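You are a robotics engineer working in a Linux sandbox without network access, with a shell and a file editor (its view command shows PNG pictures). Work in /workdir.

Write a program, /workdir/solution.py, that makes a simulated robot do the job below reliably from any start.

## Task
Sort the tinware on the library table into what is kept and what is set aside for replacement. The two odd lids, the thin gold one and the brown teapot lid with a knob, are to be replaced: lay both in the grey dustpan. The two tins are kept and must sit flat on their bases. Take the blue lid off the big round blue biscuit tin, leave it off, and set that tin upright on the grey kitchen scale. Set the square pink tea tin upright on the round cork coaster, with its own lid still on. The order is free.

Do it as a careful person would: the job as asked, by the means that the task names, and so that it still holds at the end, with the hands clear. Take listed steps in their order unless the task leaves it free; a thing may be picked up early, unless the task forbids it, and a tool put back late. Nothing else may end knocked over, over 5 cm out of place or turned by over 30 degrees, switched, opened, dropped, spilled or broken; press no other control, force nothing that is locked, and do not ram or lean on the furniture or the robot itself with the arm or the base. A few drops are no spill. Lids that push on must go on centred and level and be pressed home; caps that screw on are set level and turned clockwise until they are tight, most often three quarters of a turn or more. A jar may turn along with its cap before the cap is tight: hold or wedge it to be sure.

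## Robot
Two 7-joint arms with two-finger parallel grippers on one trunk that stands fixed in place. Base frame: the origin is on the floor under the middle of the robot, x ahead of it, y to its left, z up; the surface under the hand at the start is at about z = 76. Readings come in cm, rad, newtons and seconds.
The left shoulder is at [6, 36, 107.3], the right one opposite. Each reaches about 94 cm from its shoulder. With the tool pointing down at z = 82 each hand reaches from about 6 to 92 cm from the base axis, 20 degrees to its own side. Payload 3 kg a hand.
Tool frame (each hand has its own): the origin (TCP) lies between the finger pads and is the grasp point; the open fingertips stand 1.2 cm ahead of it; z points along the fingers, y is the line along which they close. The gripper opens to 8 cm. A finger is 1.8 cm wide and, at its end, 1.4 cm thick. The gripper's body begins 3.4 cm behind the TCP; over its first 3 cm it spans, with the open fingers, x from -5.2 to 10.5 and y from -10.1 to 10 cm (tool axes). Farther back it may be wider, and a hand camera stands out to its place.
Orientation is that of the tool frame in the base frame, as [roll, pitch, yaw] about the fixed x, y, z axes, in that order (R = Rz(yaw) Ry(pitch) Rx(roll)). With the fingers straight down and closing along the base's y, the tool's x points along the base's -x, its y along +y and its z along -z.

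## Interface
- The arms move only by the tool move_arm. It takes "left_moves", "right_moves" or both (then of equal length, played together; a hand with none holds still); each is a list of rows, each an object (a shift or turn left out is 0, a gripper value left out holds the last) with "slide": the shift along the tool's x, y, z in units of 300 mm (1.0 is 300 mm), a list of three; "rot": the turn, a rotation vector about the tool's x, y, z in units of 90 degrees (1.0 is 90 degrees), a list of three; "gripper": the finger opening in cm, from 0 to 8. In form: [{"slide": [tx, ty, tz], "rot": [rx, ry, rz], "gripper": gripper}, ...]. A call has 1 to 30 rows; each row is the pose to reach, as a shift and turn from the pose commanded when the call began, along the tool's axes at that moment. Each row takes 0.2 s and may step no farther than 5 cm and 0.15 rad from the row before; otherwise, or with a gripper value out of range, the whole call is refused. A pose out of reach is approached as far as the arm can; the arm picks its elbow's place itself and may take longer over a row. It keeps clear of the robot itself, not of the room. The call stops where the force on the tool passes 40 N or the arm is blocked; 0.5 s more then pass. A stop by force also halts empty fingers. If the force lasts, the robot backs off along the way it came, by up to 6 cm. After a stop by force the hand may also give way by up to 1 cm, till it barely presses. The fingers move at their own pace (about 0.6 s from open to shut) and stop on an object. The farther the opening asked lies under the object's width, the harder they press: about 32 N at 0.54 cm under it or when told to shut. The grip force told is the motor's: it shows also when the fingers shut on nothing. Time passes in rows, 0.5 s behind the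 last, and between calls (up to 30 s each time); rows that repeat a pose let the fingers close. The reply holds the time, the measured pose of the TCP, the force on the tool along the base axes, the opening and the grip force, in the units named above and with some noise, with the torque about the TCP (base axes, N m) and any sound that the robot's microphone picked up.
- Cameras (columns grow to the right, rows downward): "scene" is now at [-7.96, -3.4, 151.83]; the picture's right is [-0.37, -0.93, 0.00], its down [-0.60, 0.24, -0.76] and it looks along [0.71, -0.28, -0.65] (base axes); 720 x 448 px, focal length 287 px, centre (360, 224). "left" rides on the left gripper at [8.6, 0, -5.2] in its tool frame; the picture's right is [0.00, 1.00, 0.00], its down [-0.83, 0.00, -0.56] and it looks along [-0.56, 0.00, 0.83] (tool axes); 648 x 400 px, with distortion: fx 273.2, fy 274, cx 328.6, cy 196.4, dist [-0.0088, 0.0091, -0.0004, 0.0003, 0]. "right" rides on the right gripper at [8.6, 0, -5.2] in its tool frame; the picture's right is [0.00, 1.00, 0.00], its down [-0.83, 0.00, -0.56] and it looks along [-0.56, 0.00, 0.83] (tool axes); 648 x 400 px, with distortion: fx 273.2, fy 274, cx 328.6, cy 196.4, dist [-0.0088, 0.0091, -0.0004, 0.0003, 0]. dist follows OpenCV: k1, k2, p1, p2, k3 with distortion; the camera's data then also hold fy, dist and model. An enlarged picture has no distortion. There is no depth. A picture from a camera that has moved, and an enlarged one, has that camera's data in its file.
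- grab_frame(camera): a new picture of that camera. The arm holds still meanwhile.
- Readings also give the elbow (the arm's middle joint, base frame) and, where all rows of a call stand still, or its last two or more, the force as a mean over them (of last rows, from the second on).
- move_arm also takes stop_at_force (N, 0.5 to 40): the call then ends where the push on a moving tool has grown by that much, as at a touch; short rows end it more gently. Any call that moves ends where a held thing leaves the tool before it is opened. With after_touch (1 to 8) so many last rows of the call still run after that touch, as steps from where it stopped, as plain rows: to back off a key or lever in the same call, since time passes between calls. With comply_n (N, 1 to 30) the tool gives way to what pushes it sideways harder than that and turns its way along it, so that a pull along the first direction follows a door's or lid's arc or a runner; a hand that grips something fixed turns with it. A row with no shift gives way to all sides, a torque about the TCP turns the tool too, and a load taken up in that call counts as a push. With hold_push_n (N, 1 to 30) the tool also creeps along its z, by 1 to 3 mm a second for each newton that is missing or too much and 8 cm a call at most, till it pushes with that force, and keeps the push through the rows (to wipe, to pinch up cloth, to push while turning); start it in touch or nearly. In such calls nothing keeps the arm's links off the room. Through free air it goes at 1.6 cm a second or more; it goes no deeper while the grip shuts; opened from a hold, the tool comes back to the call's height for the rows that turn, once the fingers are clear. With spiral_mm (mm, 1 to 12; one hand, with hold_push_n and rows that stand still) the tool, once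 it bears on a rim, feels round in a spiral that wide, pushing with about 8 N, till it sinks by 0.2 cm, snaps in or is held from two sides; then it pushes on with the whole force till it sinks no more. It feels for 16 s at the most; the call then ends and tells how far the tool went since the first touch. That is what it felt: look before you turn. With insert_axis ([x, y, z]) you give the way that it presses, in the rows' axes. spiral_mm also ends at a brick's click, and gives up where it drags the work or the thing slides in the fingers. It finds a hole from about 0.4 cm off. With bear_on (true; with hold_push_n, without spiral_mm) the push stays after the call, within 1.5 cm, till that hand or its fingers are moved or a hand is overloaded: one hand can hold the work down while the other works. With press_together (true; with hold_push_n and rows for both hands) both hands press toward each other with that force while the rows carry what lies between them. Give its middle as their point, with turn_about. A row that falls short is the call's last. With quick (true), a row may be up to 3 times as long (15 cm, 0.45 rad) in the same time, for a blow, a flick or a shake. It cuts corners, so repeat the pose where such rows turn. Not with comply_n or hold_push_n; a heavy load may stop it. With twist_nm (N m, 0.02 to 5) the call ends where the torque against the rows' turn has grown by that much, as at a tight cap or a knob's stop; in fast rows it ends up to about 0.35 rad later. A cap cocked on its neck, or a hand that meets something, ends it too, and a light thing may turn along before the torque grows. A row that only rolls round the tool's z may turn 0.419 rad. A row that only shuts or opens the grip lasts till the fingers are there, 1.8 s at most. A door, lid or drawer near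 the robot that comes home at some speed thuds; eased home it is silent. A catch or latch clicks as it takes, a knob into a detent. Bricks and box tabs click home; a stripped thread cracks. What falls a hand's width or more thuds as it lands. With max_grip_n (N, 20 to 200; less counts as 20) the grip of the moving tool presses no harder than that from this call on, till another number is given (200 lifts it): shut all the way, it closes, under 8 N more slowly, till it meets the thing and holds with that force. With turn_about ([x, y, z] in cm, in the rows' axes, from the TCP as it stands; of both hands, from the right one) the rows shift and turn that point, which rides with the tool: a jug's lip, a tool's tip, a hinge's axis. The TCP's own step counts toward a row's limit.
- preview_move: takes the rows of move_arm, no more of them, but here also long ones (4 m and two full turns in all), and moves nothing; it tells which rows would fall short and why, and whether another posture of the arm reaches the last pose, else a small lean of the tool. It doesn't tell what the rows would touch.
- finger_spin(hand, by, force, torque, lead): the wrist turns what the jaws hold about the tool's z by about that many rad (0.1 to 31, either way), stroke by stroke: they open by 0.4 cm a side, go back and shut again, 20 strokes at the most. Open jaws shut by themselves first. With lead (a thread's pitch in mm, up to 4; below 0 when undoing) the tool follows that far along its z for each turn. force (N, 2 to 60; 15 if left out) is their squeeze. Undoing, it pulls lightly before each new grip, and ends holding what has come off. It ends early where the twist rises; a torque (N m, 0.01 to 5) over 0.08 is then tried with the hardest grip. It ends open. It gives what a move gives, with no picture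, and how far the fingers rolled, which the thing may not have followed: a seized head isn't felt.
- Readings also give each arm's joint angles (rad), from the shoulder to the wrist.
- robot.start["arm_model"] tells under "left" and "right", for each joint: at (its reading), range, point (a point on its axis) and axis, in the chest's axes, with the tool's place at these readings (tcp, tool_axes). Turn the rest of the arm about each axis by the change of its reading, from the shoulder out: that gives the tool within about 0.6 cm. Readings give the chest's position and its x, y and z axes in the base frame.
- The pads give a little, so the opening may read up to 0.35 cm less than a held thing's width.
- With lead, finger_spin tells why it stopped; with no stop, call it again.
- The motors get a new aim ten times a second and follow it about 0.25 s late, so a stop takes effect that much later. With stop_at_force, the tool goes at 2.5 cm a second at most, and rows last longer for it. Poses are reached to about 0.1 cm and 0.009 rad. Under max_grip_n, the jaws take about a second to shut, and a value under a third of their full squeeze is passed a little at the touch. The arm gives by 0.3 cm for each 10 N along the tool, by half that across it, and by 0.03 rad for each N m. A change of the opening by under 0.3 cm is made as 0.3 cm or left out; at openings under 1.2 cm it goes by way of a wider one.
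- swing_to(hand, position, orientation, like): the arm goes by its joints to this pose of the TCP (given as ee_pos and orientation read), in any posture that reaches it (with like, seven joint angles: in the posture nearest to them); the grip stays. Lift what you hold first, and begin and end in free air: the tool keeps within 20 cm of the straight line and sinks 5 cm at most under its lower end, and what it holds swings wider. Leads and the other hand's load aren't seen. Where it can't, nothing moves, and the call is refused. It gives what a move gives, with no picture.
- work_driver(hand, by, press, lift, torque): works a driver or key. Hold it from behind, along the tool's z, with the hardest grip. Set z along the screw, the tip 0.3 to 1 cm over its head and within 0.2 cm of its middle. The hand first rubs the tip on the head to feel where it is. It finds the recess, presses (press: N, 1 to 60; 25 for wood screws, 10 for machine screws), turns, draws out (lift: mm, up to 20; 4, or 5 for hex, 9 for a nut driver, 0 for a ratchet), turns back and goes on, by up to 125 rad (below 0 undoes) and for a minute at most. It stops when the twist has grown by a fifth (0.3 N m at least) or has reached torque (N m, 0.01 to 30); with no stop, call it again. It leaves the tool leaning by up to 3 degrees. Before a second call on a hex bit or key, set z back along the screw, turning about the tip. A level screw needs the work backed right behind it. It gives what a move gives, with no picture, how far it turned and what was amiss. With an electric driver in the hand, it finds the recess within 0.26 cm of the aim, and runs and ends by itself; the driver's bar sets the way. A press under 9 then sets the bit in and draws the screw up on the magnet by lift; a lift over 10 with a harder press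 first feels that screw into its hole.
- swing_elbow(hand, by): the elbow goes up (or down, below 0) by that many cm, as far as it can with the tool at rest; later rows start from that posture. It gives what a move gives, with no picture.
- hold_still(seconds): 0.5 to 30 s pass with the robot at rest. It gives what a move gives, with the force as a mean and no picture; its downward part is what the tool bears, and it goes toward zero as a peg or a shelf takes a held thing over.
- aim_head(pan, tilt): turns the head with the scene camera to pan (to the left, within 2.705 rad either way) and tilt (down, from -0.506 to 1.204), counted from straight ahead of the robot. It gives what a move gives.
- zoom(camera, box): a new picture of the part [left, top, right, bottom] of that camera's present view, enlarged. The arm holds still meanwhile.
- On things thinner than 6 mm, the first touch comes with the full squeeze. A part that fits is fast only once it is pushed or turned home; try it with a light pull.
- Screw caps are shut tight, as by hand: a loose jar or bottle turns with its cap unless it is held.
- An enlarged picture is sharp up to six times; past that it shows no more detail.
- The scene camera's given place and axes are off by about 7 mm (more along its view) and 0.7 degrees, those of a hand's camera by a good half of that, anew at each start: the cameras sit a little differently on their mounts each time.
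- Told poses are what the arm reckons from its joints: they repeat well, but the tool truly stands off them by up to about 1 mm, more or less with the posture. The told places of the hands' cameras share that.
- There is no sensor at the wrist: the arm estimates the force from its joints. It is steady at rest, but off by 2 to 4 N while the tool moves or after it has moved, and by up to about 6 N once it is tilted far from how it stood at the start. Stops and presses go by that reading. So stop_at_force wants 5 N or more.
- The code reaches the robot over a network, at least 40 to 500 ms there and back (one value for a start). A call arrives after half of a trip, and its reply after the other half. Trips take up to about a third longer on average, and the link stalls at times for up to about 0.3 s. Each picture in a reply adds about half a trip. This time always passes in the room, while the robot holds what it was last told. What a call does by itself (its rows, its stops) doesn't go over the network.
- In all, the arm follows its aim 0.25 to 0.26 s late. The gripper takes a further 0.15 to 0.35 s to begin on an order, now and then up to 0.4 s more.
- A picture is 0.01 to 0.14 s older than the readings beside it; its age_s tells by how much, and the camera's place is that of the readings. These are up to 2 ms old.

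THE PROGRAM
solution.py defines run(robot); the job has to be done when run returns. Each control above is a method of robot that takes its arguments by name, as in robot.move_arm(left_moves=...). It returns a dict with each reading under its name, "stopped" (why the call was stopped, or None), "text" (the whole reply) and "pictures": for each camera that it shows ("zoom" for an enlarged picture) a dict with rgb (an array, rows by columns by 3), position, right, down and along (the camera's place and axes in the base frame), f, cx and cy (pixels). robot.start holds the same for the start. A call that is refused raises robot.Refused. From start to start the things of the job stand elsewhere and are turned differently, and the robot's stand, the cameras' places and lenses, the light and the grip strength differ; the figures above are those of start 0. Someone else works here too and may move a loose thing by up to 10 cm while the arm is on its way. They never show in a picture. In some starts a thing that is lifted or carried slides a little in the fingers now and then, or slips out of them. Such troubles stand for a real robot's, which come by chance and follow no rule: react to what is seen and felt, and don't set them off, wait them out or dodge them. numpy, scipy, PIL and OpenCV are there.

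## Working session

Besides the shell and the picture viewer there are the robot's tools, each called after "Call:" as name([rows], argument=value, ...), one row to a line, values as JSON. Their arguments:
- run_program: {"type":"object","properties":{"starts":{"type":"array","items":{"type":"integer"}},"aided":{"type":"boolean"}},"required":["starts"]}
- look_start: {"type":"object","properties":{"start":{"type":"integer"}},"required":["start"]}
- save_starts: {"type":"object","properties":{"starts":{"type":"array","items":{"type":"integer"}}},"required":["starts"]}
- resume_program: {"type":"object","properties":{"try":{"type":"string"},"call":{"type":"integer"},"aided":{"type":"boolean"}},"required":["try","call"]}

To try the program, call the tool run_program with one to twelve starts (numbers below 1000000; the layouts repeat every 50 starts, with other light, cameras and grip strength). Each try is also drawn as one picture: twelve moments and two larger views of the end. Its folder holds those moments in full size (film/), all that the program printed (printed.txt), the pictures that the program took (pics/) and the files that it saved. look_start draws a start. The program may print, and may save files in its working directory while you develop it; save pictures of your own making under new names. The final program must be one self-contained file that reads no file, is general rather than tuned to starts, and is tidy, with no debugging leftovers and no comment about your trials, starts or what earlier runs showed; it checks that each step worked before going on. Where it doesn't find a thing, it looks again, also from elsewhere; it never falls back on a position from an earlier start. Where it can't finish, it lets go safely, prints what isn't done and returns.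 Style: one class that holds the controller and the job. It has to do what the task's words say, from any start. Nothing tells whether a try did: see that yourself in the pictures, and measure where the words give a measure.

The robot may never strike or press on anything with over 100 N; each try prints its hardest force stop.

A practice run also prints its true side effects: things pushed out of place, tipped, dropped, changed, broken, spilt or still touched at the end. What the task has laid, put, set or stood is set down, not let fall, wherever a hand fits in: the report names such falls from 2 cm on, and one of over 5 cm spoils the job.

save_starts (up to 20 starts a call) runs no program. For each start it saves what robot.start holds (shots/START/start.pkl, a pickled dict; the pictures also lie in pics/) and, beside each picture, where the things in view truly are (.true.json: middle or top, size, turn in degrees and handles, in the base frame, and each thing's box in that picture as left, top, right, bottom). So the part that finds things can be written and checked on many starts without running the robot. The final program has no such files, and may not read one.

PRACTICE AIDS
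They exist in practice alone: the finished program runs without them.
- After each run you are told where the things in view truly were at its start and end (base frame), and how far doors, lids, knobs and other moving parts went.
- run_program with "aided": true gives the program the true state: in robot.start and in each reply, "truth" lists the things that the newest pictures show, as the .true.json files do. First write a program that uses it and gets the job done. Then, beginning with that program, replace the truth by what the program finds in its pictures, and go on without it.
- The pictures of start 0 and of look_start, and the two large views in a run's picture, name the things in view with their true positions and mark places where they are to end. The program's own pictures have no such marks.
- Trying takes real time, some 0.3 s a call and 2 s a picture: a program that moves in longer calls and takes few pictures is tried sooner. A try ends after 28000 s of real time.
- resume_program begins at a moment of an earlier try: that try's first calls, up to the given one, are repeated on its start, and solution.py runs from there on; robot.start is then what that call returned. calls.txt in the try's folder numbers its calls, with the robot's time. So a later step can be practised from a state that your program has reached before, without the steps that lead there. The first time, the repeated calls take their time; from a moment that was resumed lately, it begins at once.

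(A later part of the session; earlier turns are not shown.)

```bash
cd /workdir && sed -n 330,660p dev/main.py
```

```text
    def project(self, view, points):
        eye, axes = self.placed(view)
        rays = (points - eye) @ (view["lens"] @ axes).T
        return np.clip(rays[..., :2] / np.maximum(rays[..., 2:], 1e-3), -9999, 9999).astype(np.float32)

    def sample(self, view, image, points):
        """The image's values at a two-dimensional array of points, and whether each is in sight."""
        pixels = self.project(view, points)
        return (cv2.remap(image, pixels, None, cv2.INTER_LINEAR),
                cv2.remap(view["clear"], pixels, None, cv2.INTER_NEAREST) > 0)

    def paint(self, view, image, points, value):
        eye, axes = self.placed(view)
        points = points[(points - eye) @ axes[2] > 1]
        if len(points) > 2:
            cv2.fillConvexPoly(image, cv2.convexHull(self.project(view, points).astype(np.int32)), value)

    def calibrate(self):
        """Find how the cameras sit on their mounts, from the wood's grain seen from many sides."""
        self.robot.aim_head(pan=0.0, tilt=0.82)
        views = []
        for hand in HANDS:
            self.park(hand)
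        for hand, side in HANDS.items():
            for height, yaw, tilt in ((112, 0.0, 0.3), (104, -1.2, 0.0), (104, 1.2, 0.0)):
                self.travel(hand, [48, 6 * side, height, yaw - 0.6 * side, tilt])
                views.append(self.hand_view(hand))
            self.park(hand)
        self.overview = self.develop("scene", self.robot.grab_frame(camera="scene")["pictures"]["scene"])
        views += self.head_views()
        for _ in range(2):
            self.fit_mounts(self.grain_matches(views))

    def grain_matches(self, views):
        """For each pair of views, the rays of both towards the same patches of grain."""
        half, wide = 18, 48
        ground = self.raised(np.stack(np.meshgrid(np.arange(20, 95, 0.15), np.arange(-50, 50, 0.15),
                                                  indexing="ij"), -1), TABLE)
        maps = []
        for view in views:
            tone, seen = self.sample(view, view["tone"], ground)
            seen &= cv2.inRange(tone, *COLOURS["wood"]) > 0
            grain = tone[..., 2] - cv2.GaussianBlur(tone[..., 2], (0, 0), 5)
            grain /= np.sqrt(cv2.GaussianBlur(grain * grain, (0, 0), 10) + 1e-4)
            maps.append((view, grain * seen, cv2.blur(np.float32(seen), (2 * half, 2 * half)) > 0.97))
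        matches = []
        for (one, grain, bare), (other, other_grain, other_bare) in itertools.combinations(maps, 2):
            found = []
            for i, j in np.argwhere((bare & other_bare)[wide:-wide:24, wide:-wide:24]) * 24 + wide:
                likeness = cv2.matchTemplate(other_grain[i - wide:i + wide, j - wide:j + wide],
                                             grain[i - half:i + half, j - half:j + half], cv2.TM_CCOEFF_NORMED)
                _, best, _, (dj, di) = cv2.minMaxLoc(likeness)
                if best > 0.6:
                    found.append((ground[i, j], ground[i + di + half - wide, j + dj + half - wide]))
            if found:
                matches.append([(view, (points - self.placed(view)[0]) @ self.placed(view)[1].T)
                                for view, points in zip((one, other), np.swapaxes(found, 0, 1))])
        return matches

    def fit_mounts(self, matches):
        def landing(view, rays):
            eye, axes = self.placed(view)
            rays = rays @ axes
            return eye[:2] + rays[:, :2] * (TABLE - eye[2]) / rays[:, 2:]

        def gaps(mounts):
            self.mounts = dict(zip(CAMERAS, mounts.reshape(3, 6)))
            return np.concatenate([0.2 * mounts] + [(landing(*one) - landing(*other)).ravel()
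                                                    for one, other in matches])

        mounts = np.concatenate([self.mounts[camera] for camera in CAMERAS])
        for loss, scale in (("soft_l1", 0.3), ("cauchy", 0.1)):
            mounts = least_squares(gaps, mounts, loss=loss, f_scale=scale, max_nfev=15).x
        self.mounts = dict(zip(CAMERAS, mounts.reshape(3, 6)))

    # ------------------------------------------------------------------ finding things

    def prepared(self, name, view):
        """The view with the thing's colours marked and with what may hide it left out."""
        clear = view["clear"].copy()
        for other in HIDDEN_BY.get(name, ()):
            if other in self.at and other not in self.missing:
                self.paint(view, clear, self.solid(other, 0.4), 0)
        marks = {colour: cv2.inRange(view["tone"], *COLOURS[colour]) / np.float32(255)
                 for *_, colour in OUTLINES[name] if colour}
        return dict(view, clear=clear, **marks)

    @staticmethod
    def edges(view, blur):
        """The direction, as a doubled angle, and the strength of the edges round each pixel."""
        level = int(np.clip(2 * np.log2(blur), 0, 6))
        if level not in view["edges"]:
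            blur = 2 ** (level / 2)
            tone = view["tone"] * np.float32([1.5, 1.5, 1])
            gx, gy = cv2.Sobel(tone, -1, 1, 0, scale=1 / 8), cv2.Sobel(tone, -1, 0, 1, scale=1 / 8)
            energy = np.dstack([part.sum(-1) for part in (gx * gx - gy * gy, 2 * gx * gy, gx * gx + gy * gy)])
            energy = blur * cv2.GaussianBlur(energy, (0, 0), blur)
            view["edges"][level] = energy / (np.sqrt(energy[..., 2:]) + 1e-6)
        return view["edges"][level]

    def match(self, name, views, poses, slack, faint=0.012, doubt=1.0):
        """For each pose: how well edges follow the outlines, and how well the colours agree.

        Edges weaker than `faint` count less, and `doubt` is the weight of the parts out of sight.
        """
        axes = self.thing_axes(poses).transpose(0, 2, 1)
        fit = count = agree = probes = 0
        for outline in OUTLINES[name]:
            points, out = self.ring(outline, 3 if views[0]["camera"] in HANDS else 1)
            middle = poses[:, None, :3] + [outline[3]] @ axes
            points, out, along = middle + points @ axes, out @ axes, np.cross([0, 0, 0.05], out) @ axes
            edge = sights = due = 0
            for view in views:
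                back = self.placed(view)[0] - points
                facing = ((back * out).sum(-1) > 0.03 * back[..., 2]) | (outline[3][2] > 0.22)
                # An outline that leans away from the camera shrinks to a line and tells little.
                worth = np.clip((back[:, :1] * axes[:, 2:]).sum(-1) / back[:, :1, 2] / 0.3 - 1, 0, 1)
                blur = slack * view["lens"][0, 0] / np.linalg.norm(back.mean((0, 1)))
                field, seen = self.sample(view, self.edges(view, blur), points)
                u, v = np.moveaxis(self.project(view, points + along) - self.project(view, points), -1, 0)
                aligned = (field[..., 0] * (v * v - u * u) - field[..., 1] * 2 * u * v) / (u * u + v * v + 1e-9)
                edge += worth * (seen & facing) * aligned / (field[..., 2] + faint)
                sights += worth * (seen & facing)
                due |= facing
                for share in (0.5, 0.88) if outline[4] else ():
                    marks, seen = self.sample(view, view[outline[4]], middle + share * (points[:, ::2] - middle))
                    agree += (worth * seen * marks).sum(1)
                    probes += (worth * seen).sum(1)
            weights = due * np.where(sights, 1, doubt)
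            fit += (weights * np.where(sights, edge / np.maximum(sights, 1), 0.15)).sum(1)
            count += weights.sum(1)
        return fit / count, np.minimum((agree + 2.1) / (probes + 3) / 0.7, 1)

    def score(self, name, views, poses, slack=0.15, doubt=1.0):
        edges, colours = self.match(name, views, np.atleast_2d(poses), slack, doubt=doubt)
        return edges * colours

    def shows(self, name, view, pose):
        """Whether a close view, which may take in only a part of the thing, bears out its pose."""
        return self.score(name, [view], pose, doubt=0.1)[0] > 0.3

    def polish(self, name, views, pose, step, free=False):
        """Lay the outlines onto the edges near a pose; if `free`, in height and lean as well."""
        size = OUTLINES[name][0][1]
        spread = 0.7 * np.array([1, 1, free, (name in PERIODS) / size, free / size, free / size])
        while step > 0.03:
            poses = pose + step * spread * self.random.standard_normal((200, 6))
            fit = self.match(name, views, poses, 0.4 * step, 0.012 if step > 0.25 else 0.08)[0]
            pose = poses[np.argsort(-fit)[:12]].mean(0)
            step *= 0.8
        return pose

    def scan(self, name, views, middle, span, leaning):
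        """The likeliest poses of a thing that lies, or leans, within `span` of a place on the table."""
        length, width, _, centre, colour = OUTLINES[name][0]
        step = 1.6 if name in (PAN, SCALE) else 1.2 if leaning else 1.0 if name in (TIN, COVER) else 0.7
        line = np.arange(-span, span + step / 2, step)
        xy = np.stack(np.meshgrid(line, line), -1).reshape(-1, 2) + middle
        xy = xy[(xy[:, 0] > 18) & (xy[:, 0] < 102) & (np.abs(xy[:, 1]) < 62)]
        poses = np.c_[xy, self.rest_height(name, xy), np.zeros((len(xy), 3))]
        if name in PERIODS:
            probes = self.raised(0.7 * min(length, width) * self.way(np.arange(12) * np.pi / 6), centre[2])
            share = np.max([np.prod(self.sample(view, view[colour], poses[:, None, :3] + probes), 0).mean(1)
                            for view in views], 0)
            turns = np.outer(np.arange(0, PERIODS[name], np.pi / 18), np.eye(6)[3])
            poses = (poses[np.argsort(-share)[:500], None] + turns).reshape(-1, 6)
        elif leaning:
            leans = [(0, 0, width * np.sin(lean), 0, *lean * self.way(turn)) for lean in (0.3, 0.6, 0.9, 1.2)
                     for turn in np.linspace(0, 2 * np.pi, int(6 + 12 * lean), endpoint=False)]
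            poses = (poses[:, None] + leans).reshape(-1, 6)
        scores = np.concatenate([self.score(name, views, poses[first:first + 3000], 0.6 * step)
                                 for first in range(0, len(poses), 3000)])
        likeliest = []
        for _ in range(6 if leaning else 3):
            pose = poses[scores.argmax()]
            likeliest.append(self.polish(name, views, pose, step, free=leaning))
            near = np.linalg.norm(poses[:, :2] - pose[:2], axis=1) < 2.5
            scores[near & (np.cos(poses[:, 3] - pose[3]) > 0)] = -1
        return likeliest

    def find(self, name, views, middle, span, leaning=False):
        """Look for a thing and note its pose; a fainter match will do where it is expected."""
        views = [self.prepared(name, view) for view in views]
        poses = self.scan(name, views, middle, span, leaning)
        known = self.at.get(name)
        if known is not None:
            poses.append(self.polish(name, views, known, 0.5))
        scores = [self.score(name, views, pose)[0] for pose in poses]
        stayed = known is not None and scores[-1] > 0.3 and np.linalg.norm(poses[-1][:2] - known[:2]) < 1.5
        best = -1 if stayed and scores[-1] > max(scores) - 0.1 else np.argmax(scores)
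        if scores[best] > (0.6 if name == SCALE else 0.5):
            self.at[name] = poses[best]
        elif not stayed:
            return False
        self.missing.discard(name)
        return True

    def search(self, name):
        """Look from three sides with a hand's camera where the thing was last, then all over the table."""
        last = self.at[name][:2] if name in self.at else None
        spots = [np.array([x, y]) for x in (66.0, 40.0) for y in (0.0, -32.0, 32.0)]
        for spot in spots if last is None else [last] + spots:
            hand = "left" if spot[1] > -5 else "right"
            out = spot - [6, 36 * HANDS[hand]]
            views = []
            for turn, ahead, tilt in ((-1.0, -5, 0), (0.0, 14, 0.7), (1.0, -5, 0)):
                yaw = np.arctan2(out[1], out[0]) + turn
                self.travel(hand, np.r_[spot + ahead * self.way(yaw), CRUISE, yaw, tilt])
                views.append(self.hand_view(hand))
            self.park(hand)
            found = self.find(name, views, spot, 24)
            # A lid that slipped there may have come to lean on something.
            if name in LIDS and spot is last and self.find(name, views, spot, 15, leaning=True) or found:
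                return

    def survey(self):
        """Find every thing anew, and map whatever else stands on the table."""
        for hand in HANDS:
            self.park(hand)
        views = self.head_views()
        lost = set(self.missing)
        for name in OUTLINES:
            if not self.find(name, views, (60, 0), 62):
                self.missing.add(name)
        for name in OUTLINES:
            if name in self.missing - lost and not self.covered(name):
                self.search(name)
        self.missing -= {name for name in self.missing if self.covered(name)}
        self.map_clutter(views)

    def covered(self, name):
        """Whether the thing is a base that lies hidden under what was set on it."""
        return any(JOB[load] == name and load in self.set_down and self.apart(load, name) < 3
                   for load in (TIN, TEA))

    # ------------------------------------------------------------------ planning

    def map_clutter(self, views):
        """Over each place, the height up to which no view shows bare wood or a known thing."""
        masks = []
        for view in views:
            bare = cv2.medianBlur(cv2.inRange(view["tone"], *COLOURS["wood"]), 5)
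            for name in set(self.at) - self.missing:
                self.paint(view, bare, self.solid(name, 1.0), 255)
            _, labels, stats, _ = cv2.connectedComponentsWithStats(bare)
            masks.append(np.uint8((bare > 0) & (stats[labels, cv2.CC_STAT_AREA] > 2500)))
        self.clutter = np.full(GRID.shape[:2], TABLE)
        filled = True
        for height in range(26):
            sights = [self.sample(view, mask, self.raised(GRID, TABLE + height))
                      for view, mask in zip(views, masks)]
            filled &= ~np.any([seen & (bare > 0) for bare, seen in sights], 0)
            self.clutter += filled
        # In front of the table there is no wood either, but nothing stands there.
        self.void = (self.clutter > TABLE) & (GRID[..., 0] < 33)
        self.clutter[self.void] = TABLE

    def relief(self, without):
        """The height of whatever stands at each place, but for the named thing."""
        heights = self.clutter.copy()
        for name in set(self.at) - self.missing - {without}:
            along, across = self.local(name, GRID)
            across, radius = np.abs(across), np.hypot(along, across)
            if name == PAN:
                wall = np.where((along < -7) | (across > 11.3), np.interp(along, [-3, 13.5], [5.2, 0.8]), 0.4)
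                top = np.maximum(wall * ((along > -9) & (along < 13.5) & (across < 12.5)),
                                 6.8 * ((along > -21) & (along < -8) & (across < 1.8)))
            elif name == SCALE:
                top = 2.0 * ((np.abs(along + 1.8) < 11.5) & (across < 9))
            else:
                top = (SIZES[name][1] + SIZES[name][0] * np.hypot(*self.at[name][4:])) * (radius <= SIZES[name][0])
            if name == COVER:
                top[radius < 1.3] += 1.6
            heights = np.where(top > 0, np.maximum(heights, self.at[name][2] + top), heights)
        return heights

    @staticmethod
    def widened(heights, radius):
        line = np.arange(-int(radius), int(radius) + 1)
        return cv2.dilate(heights, np.uint8(np.hypot(*np.meshgrid(line, line)) <= radius))

    @staticmethod
    def under(heights, points):
        return ndimage.map_coordinates(heights, (points[:, :2] - GRID[0, 0]).T, order=0, mode="nearest")

    def headroom(self, heights, pose, opening):
        tips = [(x, side * (opening / 2 + 1.4), 0.3) for x in (-0.9, 0.9) for side in (-1, 1)]
        points = pose[:3] + (GRIPPER_BODY + tips) @ self.tool_axes(pose).T
        return (points[:, 2] - self.under(heights, points)).min()

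    def holding(self, plan, foot, yaw):
        """The hand's pose when it holds a thing whose foot has the given place, or place and lean."""
        offset = self.turned(plan["offset"], yaw)
        if len(foot) > 3:
            offset = self.thing_axes(foot * [1, 1, 1, 0, 1, 1]) @ offset
        return np.r_[foot[:3] + offset, yaw, plan["tilt"]]

    def aside(self, pose, side):
        return pose + np.r_[side * SLIDE * self.way(pose[3]), 0, 0, 0]

    def goals(self, name):
        """The places where the thing's foot may be set down, the best first."""
        if self.leans(name):
            away = self.downhill(name) / np.linalg.norm(self.downhill(name))
            return [self.at[name][:3] + np.r_[(SIZES[name][0] + 0.7) * away, 0.3]]
        if name == COVER:
            room = ndimage.distance_transform_edt((self.relief(COVER) <= TABLE) & ~self.void)
            wish = self.at[TIN][:2] + [-6, 24]
            cost = np.linalg.norm(GRID - wish, axis=-1) + 10 * np.maximum(0, 13 - room)
            cost += 100 * (np.linalg.norm(GRID - self.at[TIN][:2], axis=-1) < 22)
            return [np.r_[GRID[np.unravel_index(cost.argmin(), cost.shape)], TABLE]]
        # The tin keeps clear of the tare button, and the lids lie side by side.
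        places = {TEA: [(0, 0, 0.6)], TIN: [(0.3, 0.5, 1.8), (-1.0, 1.7, 1.8)]}.get(
            name, [(0.5, 5, 0.35), (0.5, -5, 0.35), (3.5, 6.5, 0.35), (3.5, -6.5, 0.35)])
        base = self.at[JOB[name]]
        goals = [base[:3] + self.turned(place, base[3]) for place in places]
        other = {POT: GOLD, GOLD: POT}.get(name)
        if other in self.at:
            gaps = [min(9.3, np.linalg.norm(goal[:2] - self.at[other][:2])) for goal in goals]
            goals = [goal for goal, gap in zip(goals, gaps) if gap == max(gaps)]
        return goals

    def plans(self, name):
        """Ways to take the thing and to set it down, each with its cost and how cramped it is."""
        thing, grasp, heights = self.at[name], GRASPS[name], self.relief(name)
        near, wide = self.widened(heights, 1), self.widened(heights, 3)
        floor = self.widened(heights, SIZES[name][0] - 0.5)

        def trouble(plan, pose):
            cramped, tight = (max(0, 0.3 - self.headroom(tops, pose, plan["opening"])) for tops in (near, wide))
            strain = max(self.strain(plan["hand"], pose), self.strain(plan["hand"], pose + 4 * UP))
```

```bash
cd /workdir && sed -n 660,1000p dev/main.py
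```

```text
            strain = max(self.strain(plan["hand"], pose), self.strain(plan["hand"], pose + 4 * UP))
            return np.array([20 * cramped + 0.5 * tight + strain, cramped])

        def access(plan, foot, yaw):
            pose = self.holding(plan, foot, yaw)
            there = trouble(plan, pose)
            if name == TEA:
                return min((*(there + trouble(plan, self.aside(pose, side)) + [side / 4, 0]), side)
                           for side in (-1, 1))
            if foot is thing:
                # A leaning thing is taken with the jaws closing across its slope and the camera facing it.
                there[0] += 20 * abs(thing[4:] @ self.way(yaw)) + 2 * self.downhill(name) @ self.way(yaw)
            if foot is thing and name == GOLD and self.apart(GOLD, COVER) < 10:
                # A finger that came down on the overhanging side would tip the lid.
                there[0] += 5 * max(0, np.linalg.norm(pose[:2] - self.at[COVER][:2]) - 8.8)
            return (*(2 * there), 0)

        ends = np.arange(-12, 12) * np.pi / 12
        starts = self.wrap(thing[3], np.pi / 2) + np.arange(-2, 3) * np.pi / 2 if name == TEA else ends
        tilts = (0, -0.4, 0.4) if name == POT else (0,)
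        plans = []
        for hand, tilt, side in itertools.product(HANDS, tilts, {-grasp["radius"], grasp["radius"]}):
            plan = dict(grasp, hand=hand, tilt=tilt, offset=np.array([0, side, grasp["depth"] + abs(tilt) / 2]))
            takes = {yaw: access(plan, thing, yaw) for yaw in starts}
            for rank, goal in enumerate(self.goals(name)):
                leaves = {yaw: access(plan, goal, yaw) for yaw in ends}
                taken = max(0, self.under(floor, goal[None])[0] - goal[2] - 0.3)
                cost = 100 * taken + 8 * abs(tilt) + rank
                plans += [dict(plan, goal=goal, start=start, end=end, entry=take[2], exit=leave[2],
                               cost=cost + take[0] + leave[0] + 0.8 * abs(end - start),
                               cramped=taken + take[1] + leave[1])
                          for start, take in takes.items() for end, leave in leaves.items()]
        return plans

    def choose(self, name):
        """The cheapest plan that the arm can follow and that differs from those tried, or None."""
        failed = list(self.tried[name])

        def likeness(plan, old):
            turns = sum(abs(plan[yaw] - old[yaw]) < 0.4 for yaw in ("start", "end"))
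            return (plan["hand"] == old["hand"]) * (1 + 2 * turns)

        plans = self.plans(name)
        for _ in range(12):
            plan = min(plans, key=lambda plan: plan["cost"] + sum(likeness(plan, old) for old in failed))
            if self.feasible(name, plan):
                return plan
            failed.append(plan)
        return None

    def feasible(self, name, plan):
        hand = plan["hand"]
        take = self.holding(plan, self.at[name], plan["start"])
        leave = self.holding(plan, plan["goal"], plan["end"])
        entry, exit_ = self.aside(take, plan["entry"]), self.aside(leave, plan["exit"])
        above = [self.within_reach(hand, np.r_[pose[:2], CRUISE, pose[3:]])
                 for pose in ((self.aim[hand] + entry) / 2, entry, (take + leave) / 2, exit_)]
        rows = [self.row(hand, pose) for pose in (*above[:2], entry, take, above[2] - 12 * UP, leave, exit_, above[3])]
        try:
            return "short" not in self.robot.preview_move(**{hand + "_moves": rows})["text"]
        except self.robot.Refused:
            return False

    @staticmethod
    def curves(start, end):
        """Straight, bowed and S-shaped ways between two places, in steps of about 2 cm."""
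        line, share = end - start, np.linspace(0, 1, 60)
        across = np.array([-line[1], line[0]]) / max(np.linalg.norm(line), 1)
        for bow, swerve in itertools.product((0, -4, 4, -8, 8, -13, 13, -19, 19), (0, -4, 4, -8, 8)):
            astray = bow * np.sin(np.pi * share) + swerve * np.sin(2 * np.pi * share)
            curve = start + np.outer(share, line) + np.outer(astray, across)
            run = np.r_[0, np.cumsum(np.linalg.norm(np.diff(curve, axis=0), axis=1))]
            marks = np.linspace(0, run[-1], int(run[-1] / 2) + 3)
            yield np.transpose([np.interp(marks, run, axis) for axis in curve.T])

    def route(self, name, plan):
        """Poses that carry the thing to its goal low over the table and round what stands on it."""
        hand, heights, clearance = plan["hand"], self.relief(name), plan["clearance"]
        floor, walls = self.widened(heights, SIZES[name][0] + 1.2), self.widened(heights, 1.5)
        # Should the thing slip, it had better not land on another one or near the table's edge.
        hazard = 2 * (floor - TABLE) + 10 * self.widened(np.float64(self.void), 9)
        hazard += 300 * self.widened(np.float64(self.void), 3)
        here = self.aim[hand]
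        start = here[:3] - self.turned(plan["offset"], here[3])
        routes = []
        for xy in self.curves(start[:2], plan["goal"][:2]):
            share = np.linspace(0, 1, len(xy))
            feet = np.c_[xy, self.under(floor, xy) + clearance]
            feet[[0, -1], 2] = start[2], plan["goal"][2] + clearance
            poses = np.array([self.holding(plan, foot, here[3] + part * (plan["end"] - here[3]))
                              for foot, part in zip(feet, share)])
            poses[1:-1, 2] += [max(0, 1 - self.headroom(walls, pose, 0)) for pose in poses[1:-1]]
            gaps = np.abs(np.subtract.outer(*[np.arange(len(share))] * 2))
            poses[:, 2] = (poses[:, 2] - 2.0 * np.maximum(0, gaps - 1)).max(1)
            cost = (poses[:, 2] - plan["offset"][2] - TABLE + 1 + self.under(hazard, xy)).sum()
            routes.append((cost + sum(max(0, self.strain(hand, pose) - 3) for pose in poses), poses))
        return min(routes, key=lambda route: route[0])[1]

    # ------------------------------------------------------------------ handling

    def grasp_pose(self, name, plan):
        turn = self.wrap(self.at[name][3] - plan["start"], np.pi / 2) if name == TEA else 0
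        return self.holding(plan, self.at[name], plan["start"] + turn)

    def close_in(self, name, plan):
        """Look twice from just above the thing to refine its pose; tell whether it lies as planned."""
        hand, planned = plan["hand"], self.at[name].copy()
        views = [self.prepared(name, self.hand_view(hand))]
        if not self.find(name, views, planned[:2], 12) or np.linalg.norm(self.at[name][:2] - planned[:2]) > 1.5:
            return False
        if not self.move(hand, self.aside(self.grasp_pose(name, plan), plan["entry"]) + 6 * UP, pace=2):
            return False
        views.append(self.prepared(name, self.hand_view(hand)))
        level = self.polish(name, views, self.at[name], 0.4)
        leaning = self.polish(name, views, level, 0.8, free=True)
        askew = abs(leaning[2] - level[2]) > 0.9 or np.hypot(*leaning[4:]) > 0.15
        better = self.score(name, views, leaning)[0] > self.score(name, views, level)[0] + 0.1
        self.at[name] = leaning if askew and better else level
        return not self.leans(name) and all(self.shows(name, view, self.at[name]) for view in views)

    def descend(self, name, plan):
        """Lower the open fingers to the height of the grasp; tell whether they got there."""
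        hand, entry = plan["hand"], self.aside(self.grasp_pose(name, plan), plan["entry"])
        if not self.move(hand, np.r_[entry[:2], entry[2] + 6, entry[3:]], pace=1):
            return False
        if name not in (GOLD, COVER):
            return self.move(hand, entry, pace=0.4, guard=7)
        # These are shallow to take, so the fingertips feel for their tops.
        return abs(self.touch(hand, entry[2], 0.9)) < 0.8 and self.move(hand, self.aim[hand] + 0.12 * UP)

    def approach(self, name, plan):
        """Come down on the thing from above; tell whether the fingers are round it."""
        hand = plan["hand"]
        if not (self.close_in(name, plan) and self.descend(name, plan)
                and self.shows(name, self.prepared(name, self.hand_view(hand)), self.at[name])):
            return False
        return name != TEA or self.move(hand, self.grasp_pose(name, plan), pace=0.4, guard=7)

    def gripping(self, plan):
        least, most = plan["widths"]
        lost = "left the tool" in (self.reading["stopped"] or "")
        return least < self.reading[plan["hand"] + "_width"] < most and not lost

    def seated(self, name, plan):
        """See how the thing sits in the fingers and note that in the plan; tell whether it is safe there."""
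        here, view = self.sensed(plan["hand"]), self.prepared(name, self.hand_view(plan["hand"]))
        across, down = (axis.ravel() for axis in np.meshgrid(np.arange(-2.5, 2.55, 0.1),
                                                             np.arange(-0.3, plan["slack"], 0.1)))
        side = np.sign(plan["offset"][1])
        offsets = np.c_[across, side * np.sqrt(np.abs(plan["radius"] ** 2 - across ** 2)), plan["depth"] + down]
        # A wall that has slid down to the fingertips lets the thing droop.
        poses = np.c_[np.zeros((len(down), 4)), np.outer(0.1 * side * np.maximum(0, down - 1.7), self.way(here[3]))]
        poses[:, :3] = here[:3] - np.einsum("nij,nj->ni", self.thing_axes(poses), self.turned(offsets, here[3]))
        poses[:, 3] = here[3]
        scores = self.score(name, [view], poses, 0.1, 0.1)
        best = (scores - 0.02 * np.linalg.norm(offsets - plan["offset"], axis=1)).argmax()
        if scores[best] < 0.3:
            # The gold lid's rim is too thin to tell by the jaws, so it has to be seen.
            return name != GOLD
        plan["offset"] = offsets[best]
        return down[best] < 1.65

    def in_hand(self, name, plan):
        """Tell whether the thing is safely held, and note where it is or where it was lost."""
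        held = self.gripping(plan) and (not plan["slack"] or self.seated(name, plan))
        here = self.sensed(plan["hand"])
        self.at[name] = np.r_[here[:3] - self.turned(plan["offset"], here[3]), here[3], 0, 0]
        return held

    def carry(self, name, plan):
        """Bring the held thing over its goal; tell whether it got there."""
        hand, depth = plan["hand"], plan["offset"][2]
        if np.linalg.norm(self.at[name][:2] - plan["goal"][:2]) < 2.5:
            return True
        poses = self.route(name, plan)
        # A tin that slides in the fingers may drag unfelt, so its hold is looked at every few cm.
        legs, pace = (1, 3.0) if name in LIDS else (len(poses) // 2, 1.2)
        for leg in np.array_split(poses, legs):
            sag = max(0, plan["offset"][2] - depth)
            if name == TIN:
                # The tin droops when it slides or when it spreads the fingers.
                sag = 1.5 * sag + max(0, 11 * (self.reading[hand + "_width"] - 0.35))
            if not (self.move(hand, *(leg + sag * UP), pace=pace) and self.in_hand(name, plan)):
                return False
        return True

    def lower(self, name, plan):
        """Bring the held thing down onto its goal; tell whether it rests there."""
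        hand = plan["hand"]
        pose = self.holding(plan, plan["goal"], plan["end"])
        self.move(hand, np.r_[pose[:2], self.aim[hand][2], pose[3:]], pace=0.5, guard=8)
        return np.linalg.norm(self.aim[hand][:2] - pose[:2]) < 1.5 and self.touch(hand, pose[2], 1.3) < 1.5

    def let_go(self, name, plan):
        """Open the fingers and take the hand clear; tell whether the thing stayed behind."""
        hand = plan["hand"]
        if name != TEA:
            self.grip(hand, plan["opening"])
        elif self.reading[hand + "_width"] > 5:
            self.grip(hand, plan["opening"])
            pose = self.aim[hand].copy()
            pose[2] = min(pose[2], self.rest_height(TEA, pose[:2]) + plan["depth"])
            self.move(hand, pose, pace=0.2, guard=6)
            self.move(hand, self.aside(self.aim[hand], plan["exit"]), pace=0.6)
            # A tin that stands askew may jam between the open jaws and come along.
            self.grip(hand, 0)
            if self.gripping(plan):
                return False
        self.at[name][2:] = self.rest_height(name, self.at[name][:2]), self.at[name][3], 0, 0
        self.move(hand, self.aim[hand] + 4.5 * UP, pace=1)
        return True

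    def deliver(self, name, plan):
        """Carry the held thing to the plan's goal and leave it there; tell whether that worked."""
        if not (self.carry(name, plan) and self.lower(name, plan)):
            return False
        self.at[name] = np.r_[plan["goal"], plan["end"], 0, 0]
        return self.let_go(name, plan)

    def lay_flat(self, name, plan):
        """Draw a leaning lid off what props it up, and let it settle."""
        hand = plan["hand"]
        self.descend(name, plan)
        self.grip(hand, 0)
        self.move(hand, self.aim[hand] + np.r_[plan["goal"] - self.at[name][:3], 0, 0], pace=0.5, guard=8)
        self.at[name][:2] = plan["goal"][:2]
        self.let_go(name, plan)

    def transfer(self, name, plan):
        """Take the thing under the hand to its place; however it goes, the hand ends empty and clear."""
        hand = plan["hand"]
        if not self.approach(name, plan):
            if name == TEA and self.aim[hand][2] < self.at[TEA][2] + 12:
                self.move(hand, self.aside(self.aim[hand], plan["entry"]), pace=0.6, guard=10)
            return
        back = dict(goal=self.at[name][:3].copy(), end=self.aim[hand][3], exit=plan["entry"])
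        self.grip(hand, 0)
        if self.gripping(plan):
            self.move(hand, self.aim[hand] + plan["clearance"] * UP, pace=0.4)
        if self.in_hand(name, plan) and self.deliver(name, plan):
            self.set_down.add(name)
        else:
            self.put_back(name, dict(plan, **back))

    def put_back(self, name, plan):
        """Return what is still held to where it was taken, or else set it down on the spot."""
        for _ in range(3):
            if self.in_hand(name, plan) and self.deliver(name, plan):
                return
            if self.gripping(plan):
                self.touch(plan["hand"], self.rest_height(name, self.at[name][:2]) + plan["offset"][2], 1.3)
            if self.let_go(name, plan):
                return

    # ------------------------------------------------------------------ the job

    def in_place(self, name):
        if name in self.missing or JOB[name] in self.missing:
            return False
        if name == COVER:
            return self.apart(COVER, TIN) > 19
        along, across = self.local(JOB[name], self.at[name][:2])
        if JOB[name] == PAN:
            return -4 < along < 5.5 and abs(across) < 8
        return np.hypot(along, across) < (1.3 if name == TEA else 3.0)

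    def due(self, name):
        """Whether the step is still to do, all that it needs is found, and nothing lies on the thing."""
        if name in self.set_down and self.in_place(name):
            return False
        if len(self.tried[name]) >= TRIES or self.missing & {name, JOB[name] or TIN}:
            return False
        return not any(self.at[load][2] > self.at[name][2] + 1 and self.apart(load, name) < SIZES[name][0]
                       for load in set(JOB) - self.missing)

    def next_step(self):
        """The first step that is due and leaves the hand room, or else the least cramped one.

        A step that has failed three times waits for the others, which may clear its way.
        """
        steps = []
        for name in sorted(filter(self.due, JOB), key=lambda name: len(self.tried[name]) // 3):
            plan = self.choose(name)
            if plan and plan["cramped"] < 0.3:
                return name, plan
            if plan:
                steps.append((name, plan))
        return min(steps, key=lambda step: step[1]["cramped"], default=None)

    def attempt(self, name, plan):
        """One try at a step; the next survey tells whether it worked."""
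        self.tried[name].append(plan)
        self.set_down.discard(name)
        self.grip(plan["hand"], plan["opening"])
        if not self.travel(plan["hand"], self.grasp_pose(name, plan) + 14 * UP):
            return
        if self.leans(name):
            self.lay_flat(name, plan)
        else:
            self.transfer(name, plan)

    def run(self):
        self.calibrate()
        while True:
            self.survey()
            step = self.next_step()
            if step is None:
                break
            self.attempt(*step)
        undone = [f"the {name} is not " + (f"in its place on the {base}" if base else "off its tin")
                  for name, base in JOB.items() if not self.in_place(name)]
        print("Not done: " + "; ".join(undone) if undone else "The tinware is sorted.")


def run(robot):
    TinwareSorter(robot).run()
```

```bash
cd /workdir && python3 dev/sum.py 026 | cut -c1-260 | sed -n 150,260p; cat dev/tail.py; cat dev/mk.sh; cat dev/off.py
```

```text
   FIND blue lid scene True 0.24 ([0.38, -2.02, 0.9], 'tilt', 32.0) call 123 survey
   INJECT drop at [52.57, -20.96, 86.0, -0.42, -0.0] call 139
   in_hand False w 0.0 f 25.1 [0.0, 0.0, 3.6]   call 139
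   FIND blue lid scene True 0.27 ([0.38, -2.02, 0.9], 'tilt', 32.0) call 144 survey
   FIND teapot lid scene True 0.25 ([-0.92, -0.35, 0.0],) call 144 survey
   FIND teapot lid left True 0.23 ([-0.92, -0.35, 0.0],) call 150 approach teapot lid
   approach False ([0.12, -0.05, 0.0],) shows 0.52 0.33 -0.00 call 155
   FIND blue lid scene True 0.26 ([0.38, -2.02, 0.9], 'tilt', 32.0) call 159 survey
   approach False ([0.03, -0.1, 0.0],) shows 0.51 0.67 0.17 call 170
   FIND blue lid scene True 0.26 ([0.38, -2.02, 0.9], 'tilt', 32.0) call 173 survey
   approach False ([0.09, -0.07, 0.0],) shows 0.56 0.40 -0.00 call 184
   FIND blue lid scene True 0.24 ([0.38, -2.02, 0.9], 'tilt', 32.0) call 187 survey
   approach False ([0.11, -0.06, 0.0],) shows 0.54 0.45 -0.00 call 198
   FIND blue lid scene True 0.26 ([0.38, -2.02, 0.9], 'tilt', 32.0) call 202 survey
   STOP right at [49.38, -10.8, 77.42, 1.57, 0.0] to [49.29, -10.81, 77.12, 1.57, 0.0] row 18 the force on the tool changed by as much as was asked call 211 approach gold lid
   approach False ([0.1, 0.38, -0.61],) shows 0.84 0.61 call 212
   FIND blue lid scene True 0.27 ([0.38, -2.02, 0.9], 'tilt', 32.0) call 215 survey
   INJECT drop at [48.18, -15.3, 84.3, -2.12, 0.0] call 234
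   in_hand False w 0.0 f 24.6 [-0.1, 4.35, 1.9] ([-0.12, -2.24, 6.37],)  call 234
   FIND blue lid scene True 0.27 ([0.38, -2.02, 0.9], 'tilt', 32.0) call 239 survey
   approach False ([-0.13, -0.03, 0.0],) shows 0.90 0.89 0.01 call 251
   FIND blue lid scene True 0.25 ([0.38, -2.02, 0.9], 'tilt', 32.0) call 254 survey
   FIND blue lid scene True 0.27 ([0.38, -2.02, 0.9], 'tilt', 32.0) call 280 survey
   FIND blue lid left False 0.14 ([0.38, -2.02, 0.9], 'tilt', 32.0) call 284 approach blue lid
   approach False ([0.38, -2.02, 0.9], 'tilt', 32.0)  call 284
   FIND blue lid scene True 0.25 ([0.38, -2.02, 0.9], 'tilt', 32.0) call 287 survey
   FIND blue lid left False 0.14 ([0.38, -2.02, 0.9], 'tilt', 32.0) call 291 approach blue lid
   approach False ([0.38, -2.02, 0.9], 'tilt', 32.0)  call 291
   FIND blue lid scene True 0.26 ([0.38, -2.02, 0.9], 'tilt', 32.0) call 294 survey
   FIND blue lid left False 0.10 ([0.38, -2.02, 0.9], 'tilt', 32.0) call 298 approach blue lid
   approach False ([0.38, -2.02, 0.9], 'tilt', 32.0)  call 298
   FIND blue lid scene True 0.27 ([0.38, -2.02, 0.9], 'tilt', 32.0) call 301 survey
   FIND blue lid left False 0.15 ([0.38, -2.02, 0.9], 'tilt', 32.0) call 305 approach blue lid
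   approach False ([0.38, -2.02, 0.9], 'tilt', 32.0)  call 305
   FIND blue lid scene True 0.24 ([0.38, -2.02, 0.9], 'tilt', 32.0) call 308 survey
   FIND blue lid left False 0.15 ([0.38, -2.02, 0.9], 'tilt', 32.0) call 312 approach blue lid
   approach False ([0.38, -2.02, 0.9], 'tilt', 32.0)  call 312
   FIND blue lid scene True 0.28 ([0.38, -2.02, 0.9], 'tilt', 32.0) call 315 survey
   FIND blue lid left False 0.12 ([0.38, -2.02, 0.9], 'tilt', 32.0) call 319 approach blue lid
   approach False ([0.38, -2.02, 0.9], 'tilt', 32.0)  call 319
   FIND blue lid scene True 0.25 ([0.38, -2.02, 0.9], 'tilt', 32.0) call 322 survey
   FIND blue lid left False 0.13 ([0.38, -2.02, 0.9], 'tilt', 32.0) call 326 approach blue lid
   approach False ([0.38, -2.02, 0.9], 'tilt', 32.0)  call 326
   FIND blue lid scene True 0.26 ([0.38, -2.02, 0.9], 'tilt', 32.0) call 329 survey
   END gold [3.4, 6.5] z76.4 teapot [-4.1, 17.5] z76.0 blue [-12.3, -2.9] z75.1 t32 biscuit [-32.8, 10.9] z76.0 tea [15.8, 26.9] z76.0 tealid [0.0, 0.0, 9.8]
   plans gold:l2 gold:r98 teapot:l1 gold:l270 teapot:r30 gold:l97 teapot:r19 gold:l98 blue:l0 gold:l98 blue:l242 teapot:l1 gold:r99 blue:l242 teapot:l14 gold:r99 blue:l242 teapot:r20 gold:l98 blue:l242 teapot:r19 gold:r99 blue:l242 teapot:l17 gold:r99 blue:l24
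== 026_start116
   INJECT drop at [48.84, -16.72, 85.19, 0.26, -0.0] call 39
   in_hand False w 0.0 f 28.3 [0.1, 4.35, 1.7] ([-0.2, -1.12, 7.59], 'tilt', 7.0)  call 39
   INJECT drop at [53.99, 21.97, 89.9, -0.26, -0.0] call 106
   in_hand False w 0.0 f 27.8 [0.0, 0.0, 3.2]   call 106
   FIND blue lid scene False 0.04 ([-0.29, 0.46, 1.1], 'tilt', 35.0) call 111 survey
   FIND blue lid left False 0.09 ([-0.29, 0.46, 1.1], 'tilt', 35.0) call 118 survey
   FIND blue lid LEAN 9s [-34.0, -8.0] left True 0.87 ([0.14, -0.85, 6.86], 'tilt', 35.0) call 118 survey
   flat w 2.01 36.4
   lay_flat done call 129
   END gold [0.4, 4.8] z76.3 teapot [0.6, -4.9] z76.3 blue [-24.1, -6.1] z76.0 biscuit [-32.8, 10.9] z76.0 tea [27.8, 1.3] z76.0 tealid [0.0, 0.0, 9.8]
   plans gold:l2 gold:l2 teapot:r2 blue:l0 blue:l-0 blue:l1 | touches 0.29 0.47 0.02 0.01 -0.14 0.22 -0.13 -0.04 | previews failed 0


# ---- development tail: logging only
import pickle as _pk, json as _json, time as _time, traceback as _tb
_KEY={'wax tin lid':GOLD,'teapot lid':POT,'biscuit tin':TIN,'tea tin':TEA,'dustpan':PAN,'kitchen scale pan':SCALE,'coaster':COASTER}
_INJECT=[]
def _log(*a):
    with open('log.txt','a') as f: print(*a,file=f)
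def _r(x,n=2): return np.round(np.asarray(x,float),n).tolist()
class _Spy:
    def __init__(s,robot):
        s.r=robot; s.start=robot.start; s.Refused=robot.Refused; s.n=0; s.truth={}; s.pics={}; s.busy=None; s.tag=''; s.note(robot.start)
    def note(s,r):
        for t in r.get('truth',[]):
            n=t['name']
            if n=='dustpan' and 'top' not in t: continue
            k=(COVER if t['size'][0]>15 else 'tealid') if n=='lid' else _KEY.get(n)
            if not k: continue
            p=np.r_[t['top'][:2],TABLE] if 'top' in t else np.r_[t['centre'][:2],t['foot_top_z'][0]]
            p=np.r_[p,np.radians(t['yaw'])+(np.pi/2 if k==SCALE else 0),t.get('tilt',0)]
            if k in s.truth and k not in(s.busy,'tealid') and np.linalg.norm(p[:3]-s.truth[k][:3])>0.6: _log('  !! moved',k,_r(s.truth[k]),_r(p),'call',s.n,s.tag)
            s.truth[k]=p
        if r.get('pictures') and s.n:
            s.pics[s.n]=dict(tag=s.tag,truth={k:v.tolist() for k,v in s.truth.items()},**{k:_r(r[k],4) for k in r if k.endswith(('_ee_pos','_orientation','_width'))}); _json.dump(s.pics,open('truth.json','w'))
    def __getattr__(s,what):
        def call(**kw):
            r=getattr(s.r,what)(**kw); s.n+=1; s.note(r); s.last=r
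            if what=='preview_move' and 'short' in r['text']: _log('  preview',r['text'][:140])
            if what=='swing_to': _log('  SWING',kw['hand'],r['stopped'],'call',s.n)
            return r
        return call
class _Dev(TinwareSorter):
    def err(s,name,p=None):
        t=s.robot.truth.get(name); p=s.at.get(name) if p is None else p
        if t is None or p is None: return 'n/a'
        return _r(p[:3]-t[:3]),*(['yaw',_r(np.degrees(s.wrap(p[3]-t[3],PERIODS[name])),1)] if name in PERIODS and len(p)>3 else []),*(["tilt",float(t[4])] if t[4] else [])
    def carry(s,name,plan):
        if not hasattr(s,'inject'): s.inject=list(_INJECT); s.rng=np.random.default_rng()
        s.fuse=None
        if name in s.inject and np.linalg.norm(s.at[name][:2]-plan['goal'][:2])>2.5:
            P=TinwareSorter.route(s,name,plan); I=np.arange(1,len(P))
            if 'EDGE' in s.inject:
                F=np.array([p[:3]-s.turned(plan['offset'],p[3]) for p in P[1:]])
                if name==COVER: r=np.linalg.norm(F[:,:2]-s.at[TIN][:2],axis=1); I=I[(r>10)&(r<18)]
                elif name==TIN: al,ac=s.local(SCALE,F[:,:2]); I=I[(al>-21)&(al<-11)]
                else:
                    al,ac=s.local(PAN,F[:,:2]); ac=abs(ac); I=I[(np.minimum(np.where(ac<14,abs(al+8),9),np.where((al>-10)&(al<12),abs(ac-12),9))<3.3)]
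            if len(I): s.inject.remove(name); s.fuse=int(s.rng.choice(I))
        r=super().carry(name,plan); s.fuse=None; return r
    def move(s,hand,*path,**kw):
        if getattr(s,'fuse',None) is not None:
            if s.fuse<=len(path):
                super().move(hand,*path[:s.fuse],**kw); s.fuse=None
                s.grip(hand,min(8,s.reading[hand+'_width']+0.8)); s.grip(hand,0)
                s.reading=dict(s.reading,stopped='the held thing left the tool' if s.reading[hand+'_width']<0.1 else None); _log('  INJECT drop at',_r(s.aim[hand]),'call',s.robot.n); return False
            s.fuse-=len(path)
        ok=super().move(hand,*path,**kw)
        if not ok and not(kw.get('guard') and kw.get('pace')==0.1 and 'as much as was asked' in (s.reading['stopped'] or '')):
            _log('  STOP',hand,kw,'at',_r(s.aim[hand]),'to',_r(path[-1]),s.reading['stopped'] or s.reading['text'][:250].replace('\n',' '),'call',s.robot.n,s.robot.tag)
        return ok
    def touch(s,hand,h,sp):
        r=super().touch(hand,h,sp); _log('  touch %.2f'%r); return r
    def fit_mounts(s,m):
        super().fit_mounts(m); _log('mounts',sum(len(p[0][1]) for p in m),*[_r(v) for v in s.mounts.values()])
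    def find(s,name,views,middle,span,leaning=False):
        t0=_time.time(); ok=super().find(name,views,middle,span,leaning); t=s.robot.truth.get(name)
        sc=s.score(name,[s.prepared(name,v) for v in views],s.at[name])[0] if name in s.at else 0
        s.found.append('%s %.2f'%(name,sc))
        if leaning or not ok or (t is not None and np.linalg.norm(s.at[name][:2]-t[:2])>0.8): _log('  FIND',name,*(['LEAN %.0fs'%(_time.time()-t0),name in s.at and _r(np.degrees(s.at[name][4:]),0)] if leaning else []),views[0]['camera'],ok,'%.2f'%sc,s.err(name),'call',s.robot.n,s.robot.tag)
        return ok
    def survey(s):
        s.robot.tag='survey'; s.found=[]; super().survey(); s.robot.busy=None; _log('survey t=%.0f call %d'%(s.reading['time'],s.robot.n),', '.join(s.found),s.missing or '')
        cv2.imwrite('relief_%03d.png'%s.robot.n,np.uint8(np.clip((s.relief(None)-TABLE)*12,0,255))[::-1,::-1])
    def dump(s,what,**kw):
        _pk.dump(dict(at=s.at,clutter=s.clutter,void=s.void,aim=s.aim,mounts=s.mounts,wood=s.wood,missing=s.missing,set_down=s.set_down,truth=s.robot.truth,reading={k:v for k,v in s.reading.items() if k not in('pictures','truth')},**kw),open('%s_%03d.pkl'%(what,s.robot.n),'wb'))
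    def hand_view(s,hand):
        v=super().hand_view(hand)
        if s.robot.tag:
            shot=dict(s.robot.last['pictures'][hand]); shot['rgb']=cv2.imencode('.png',np.asarray(shot['rgb']))[1]; s.dump('view',shot=shot,hand=hand,tag=s.robot.tag)
        return v
    def choose(s,name):
        s.dump('plan',name=name)
        p=super().choose(name); _log('plan',name,p and {k:(p[k] if k=='hand' else _r(p[k])) for k in('hand','tilt','offset','goal','start','end','entry','exit','cost','cramped')}); return p
    def approach(s,name,plan):
        s.robot.tag='approach '+name; ok=super().approach(name,plan); _log('  approach',ok,s.err(name),s.seen(),'call',s.robot.n); s.robot.busy=name; return ok
    def in_hand(s,name,plan):
        s.robot.tag='held '+name; ok=super().in_hand(name,plan); h=plan['hand']; here=s.sensed(h)
        _log('  in_hand',ok,'w',s.reading[h+'_width'],'f',s.reading[h+'_grip_force'],_r(plan['offset']),s.err(name,here[:3]-s.turned(plan['offset'],here[3])) if name in(GOLD,TIN,TEA) else '',s.seen(),'call',s.robot.n); return ok
    def shows(s,name,view,pose):
        sc=s.score(name,[view],pose,doubt=0.1)[0]; s.sh=getattr(s,'sh',[])+['%.2f'%sc]; return super().shows(name,view,pose)
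    def lay_flat(s,name,plan):
        s.robot.busy=name; s.robot.tag='flat '+name; super().lay_flat(name,plan); _log('  lay_flat done call',s.robot.n)
    def let_go(s,name,plan):
        if s.robot.tag.startswith('flat'): _log('  flat w',s.reading[plan['hand']+'_width'],s.reading[plan['hand']+'_grip_force'])
        return super().let_go(name,plan)
    def score(s,name,views,poses,slack=0.15,doubt=1.0):
        r=super().score(name,views,poses,slack,doubt)
        if slack==0.1: s.sh=getattr(s,'sh',[])+['%.2f'%r.max()]
        return r
    def seen(s):
        r=' '.join(getattr(s,'sh',[])); s.sh=[]; return 'shows '+r if r else ''
    def route(s,name,plan):
        P=super().route(name,plan); _log('  route',len(P),'top %.1f'%(P[:,2].max()-plan['offset'][2]-TABLE)); return P
    def run(s):
        if 'LIDSONLY' in _INJECT: s.tried[TIN]=s.tried[TEA]=[None]*TRIES
        super().run(); T=s.robot.truth
        if all(k in T for k in OUTLINES):
            s.at={k:v for k,v in T.items()}
            _log('END',*['%s %s z%.1f t%d'%(k,_r(s.local(b or TIN,T[k][:2]),1),T[k][2],T[k][4]) for k,b in JOB.items()],'tealid',_r(T['tealid'][:3]-T[TEA][:3]) if 'tealid' in T else '')
def run(robot):
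    try: _Dev(_Spy(robot)).run()
    except Exception: _log(_tb.format_exc()); raise
cd /workdir && cat dev/main.py dev/tail.py | sed "s/^_INJECT=.*/_INJECT=[$1]/" > solution.py && python3 -m py_compile solution.py && echo built
import sys,pickle,glob,cv2,numpy as np
sys.path.insert(0,'/workdir/dev')
from main import *
class R: pass
def load(f):
    d=pickle.load(open(f,'rb')); r=R(); r.start=d['reading']; s=TinwareSorter(r)
    for k in('at','clutter','aim','mounts','wood','missing','set_down'): setattr(s,k,d[k])
    s.void=d.get('void',GRID[...,0]<d['truth'].get(TIN,[52])[0]-30 if TIN not in d['set_down'] else GRID[...,0]<22)
    if 'shot' in d:
        d['shot']['rgb']=cv2.imdecode(d['shot']['rgb'],1); d['view']=s.develop(d['hand'],d['shot'])
    return s,d
def draw(s,d,name,poses,view=None):
    shot=d['shot']; v=view or d['view']
    im=cv2.undistort(shot['rgb'],v['lens'],np.array(shot['dist'],float))[:,:,::-1].copy()
    im[v['clear']==0]//=2
    for pose,c in zip(poses,[(0,255,0),(0,0,255),(255,255,0)]):
        for o in OUTLINES[name]:
            P=pose[:3]+(s.ring(o)[0]+o[3])@s.thing_axes(pose).T
            for u in s.project(v,P): cv2.circle(im,tuple(int(x) for x in u),2,c,-1)
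    return im
def tpose(d,name):
    return np.r_[d['truth'][name][:4],0,0]
import json,os
def head(run,state,k=0):
    """k-th pair of head zooms of a run, with a saved state"""
    s,d=load(state); Z=sorted(glob.glob(run+'/pics/*_zoom.png'))[2:]
    vs=[]
    for f in Z[2*k:2*k+2]:
        c=json.load(open(f[:-3]+'json')); c['rgb']=cv2.imread(f)[:,:,::-1]
        c.setdefault('position',c.get('pos')); v=s.develop('scene',c); v['rgb']=c['rgb']; vs.append(v)
    return s,d,vs
def over(s,v,name,poses,im=None):
    im=v['rgb'][:,:,::-1].copy() if im is None else im
    for pose,c in zip(poses,[(0,255,0),(0,0,255),(255,255,0)]):
        for o in OUTLINES[name]:
            for u in s.project(v,pose[:3]+(s.ring(o,2)[0]+o[3])@s.thing_axes(pose).T): cv2.circle(im,tuple(int(round(x)) for x in u),1,c,-1)
    return im
def crop(s,v,im,p,half,k=2):
    u=s.project(v,np.array(p,float)).astype(int); x0,y0=max(0,u[0]-half),max(0,u[1]-half)
    out=np.zeros((2*half,2*half,3),np.uint8); c=im[y0:y0+2*half,x0:x0+2*half]; out[:c.shape[0],:c.shape[1]]=c
    return cv2.resize(out,None,fx=k,fy=k,interpolation=cv2.INTER_CUBIC)
```

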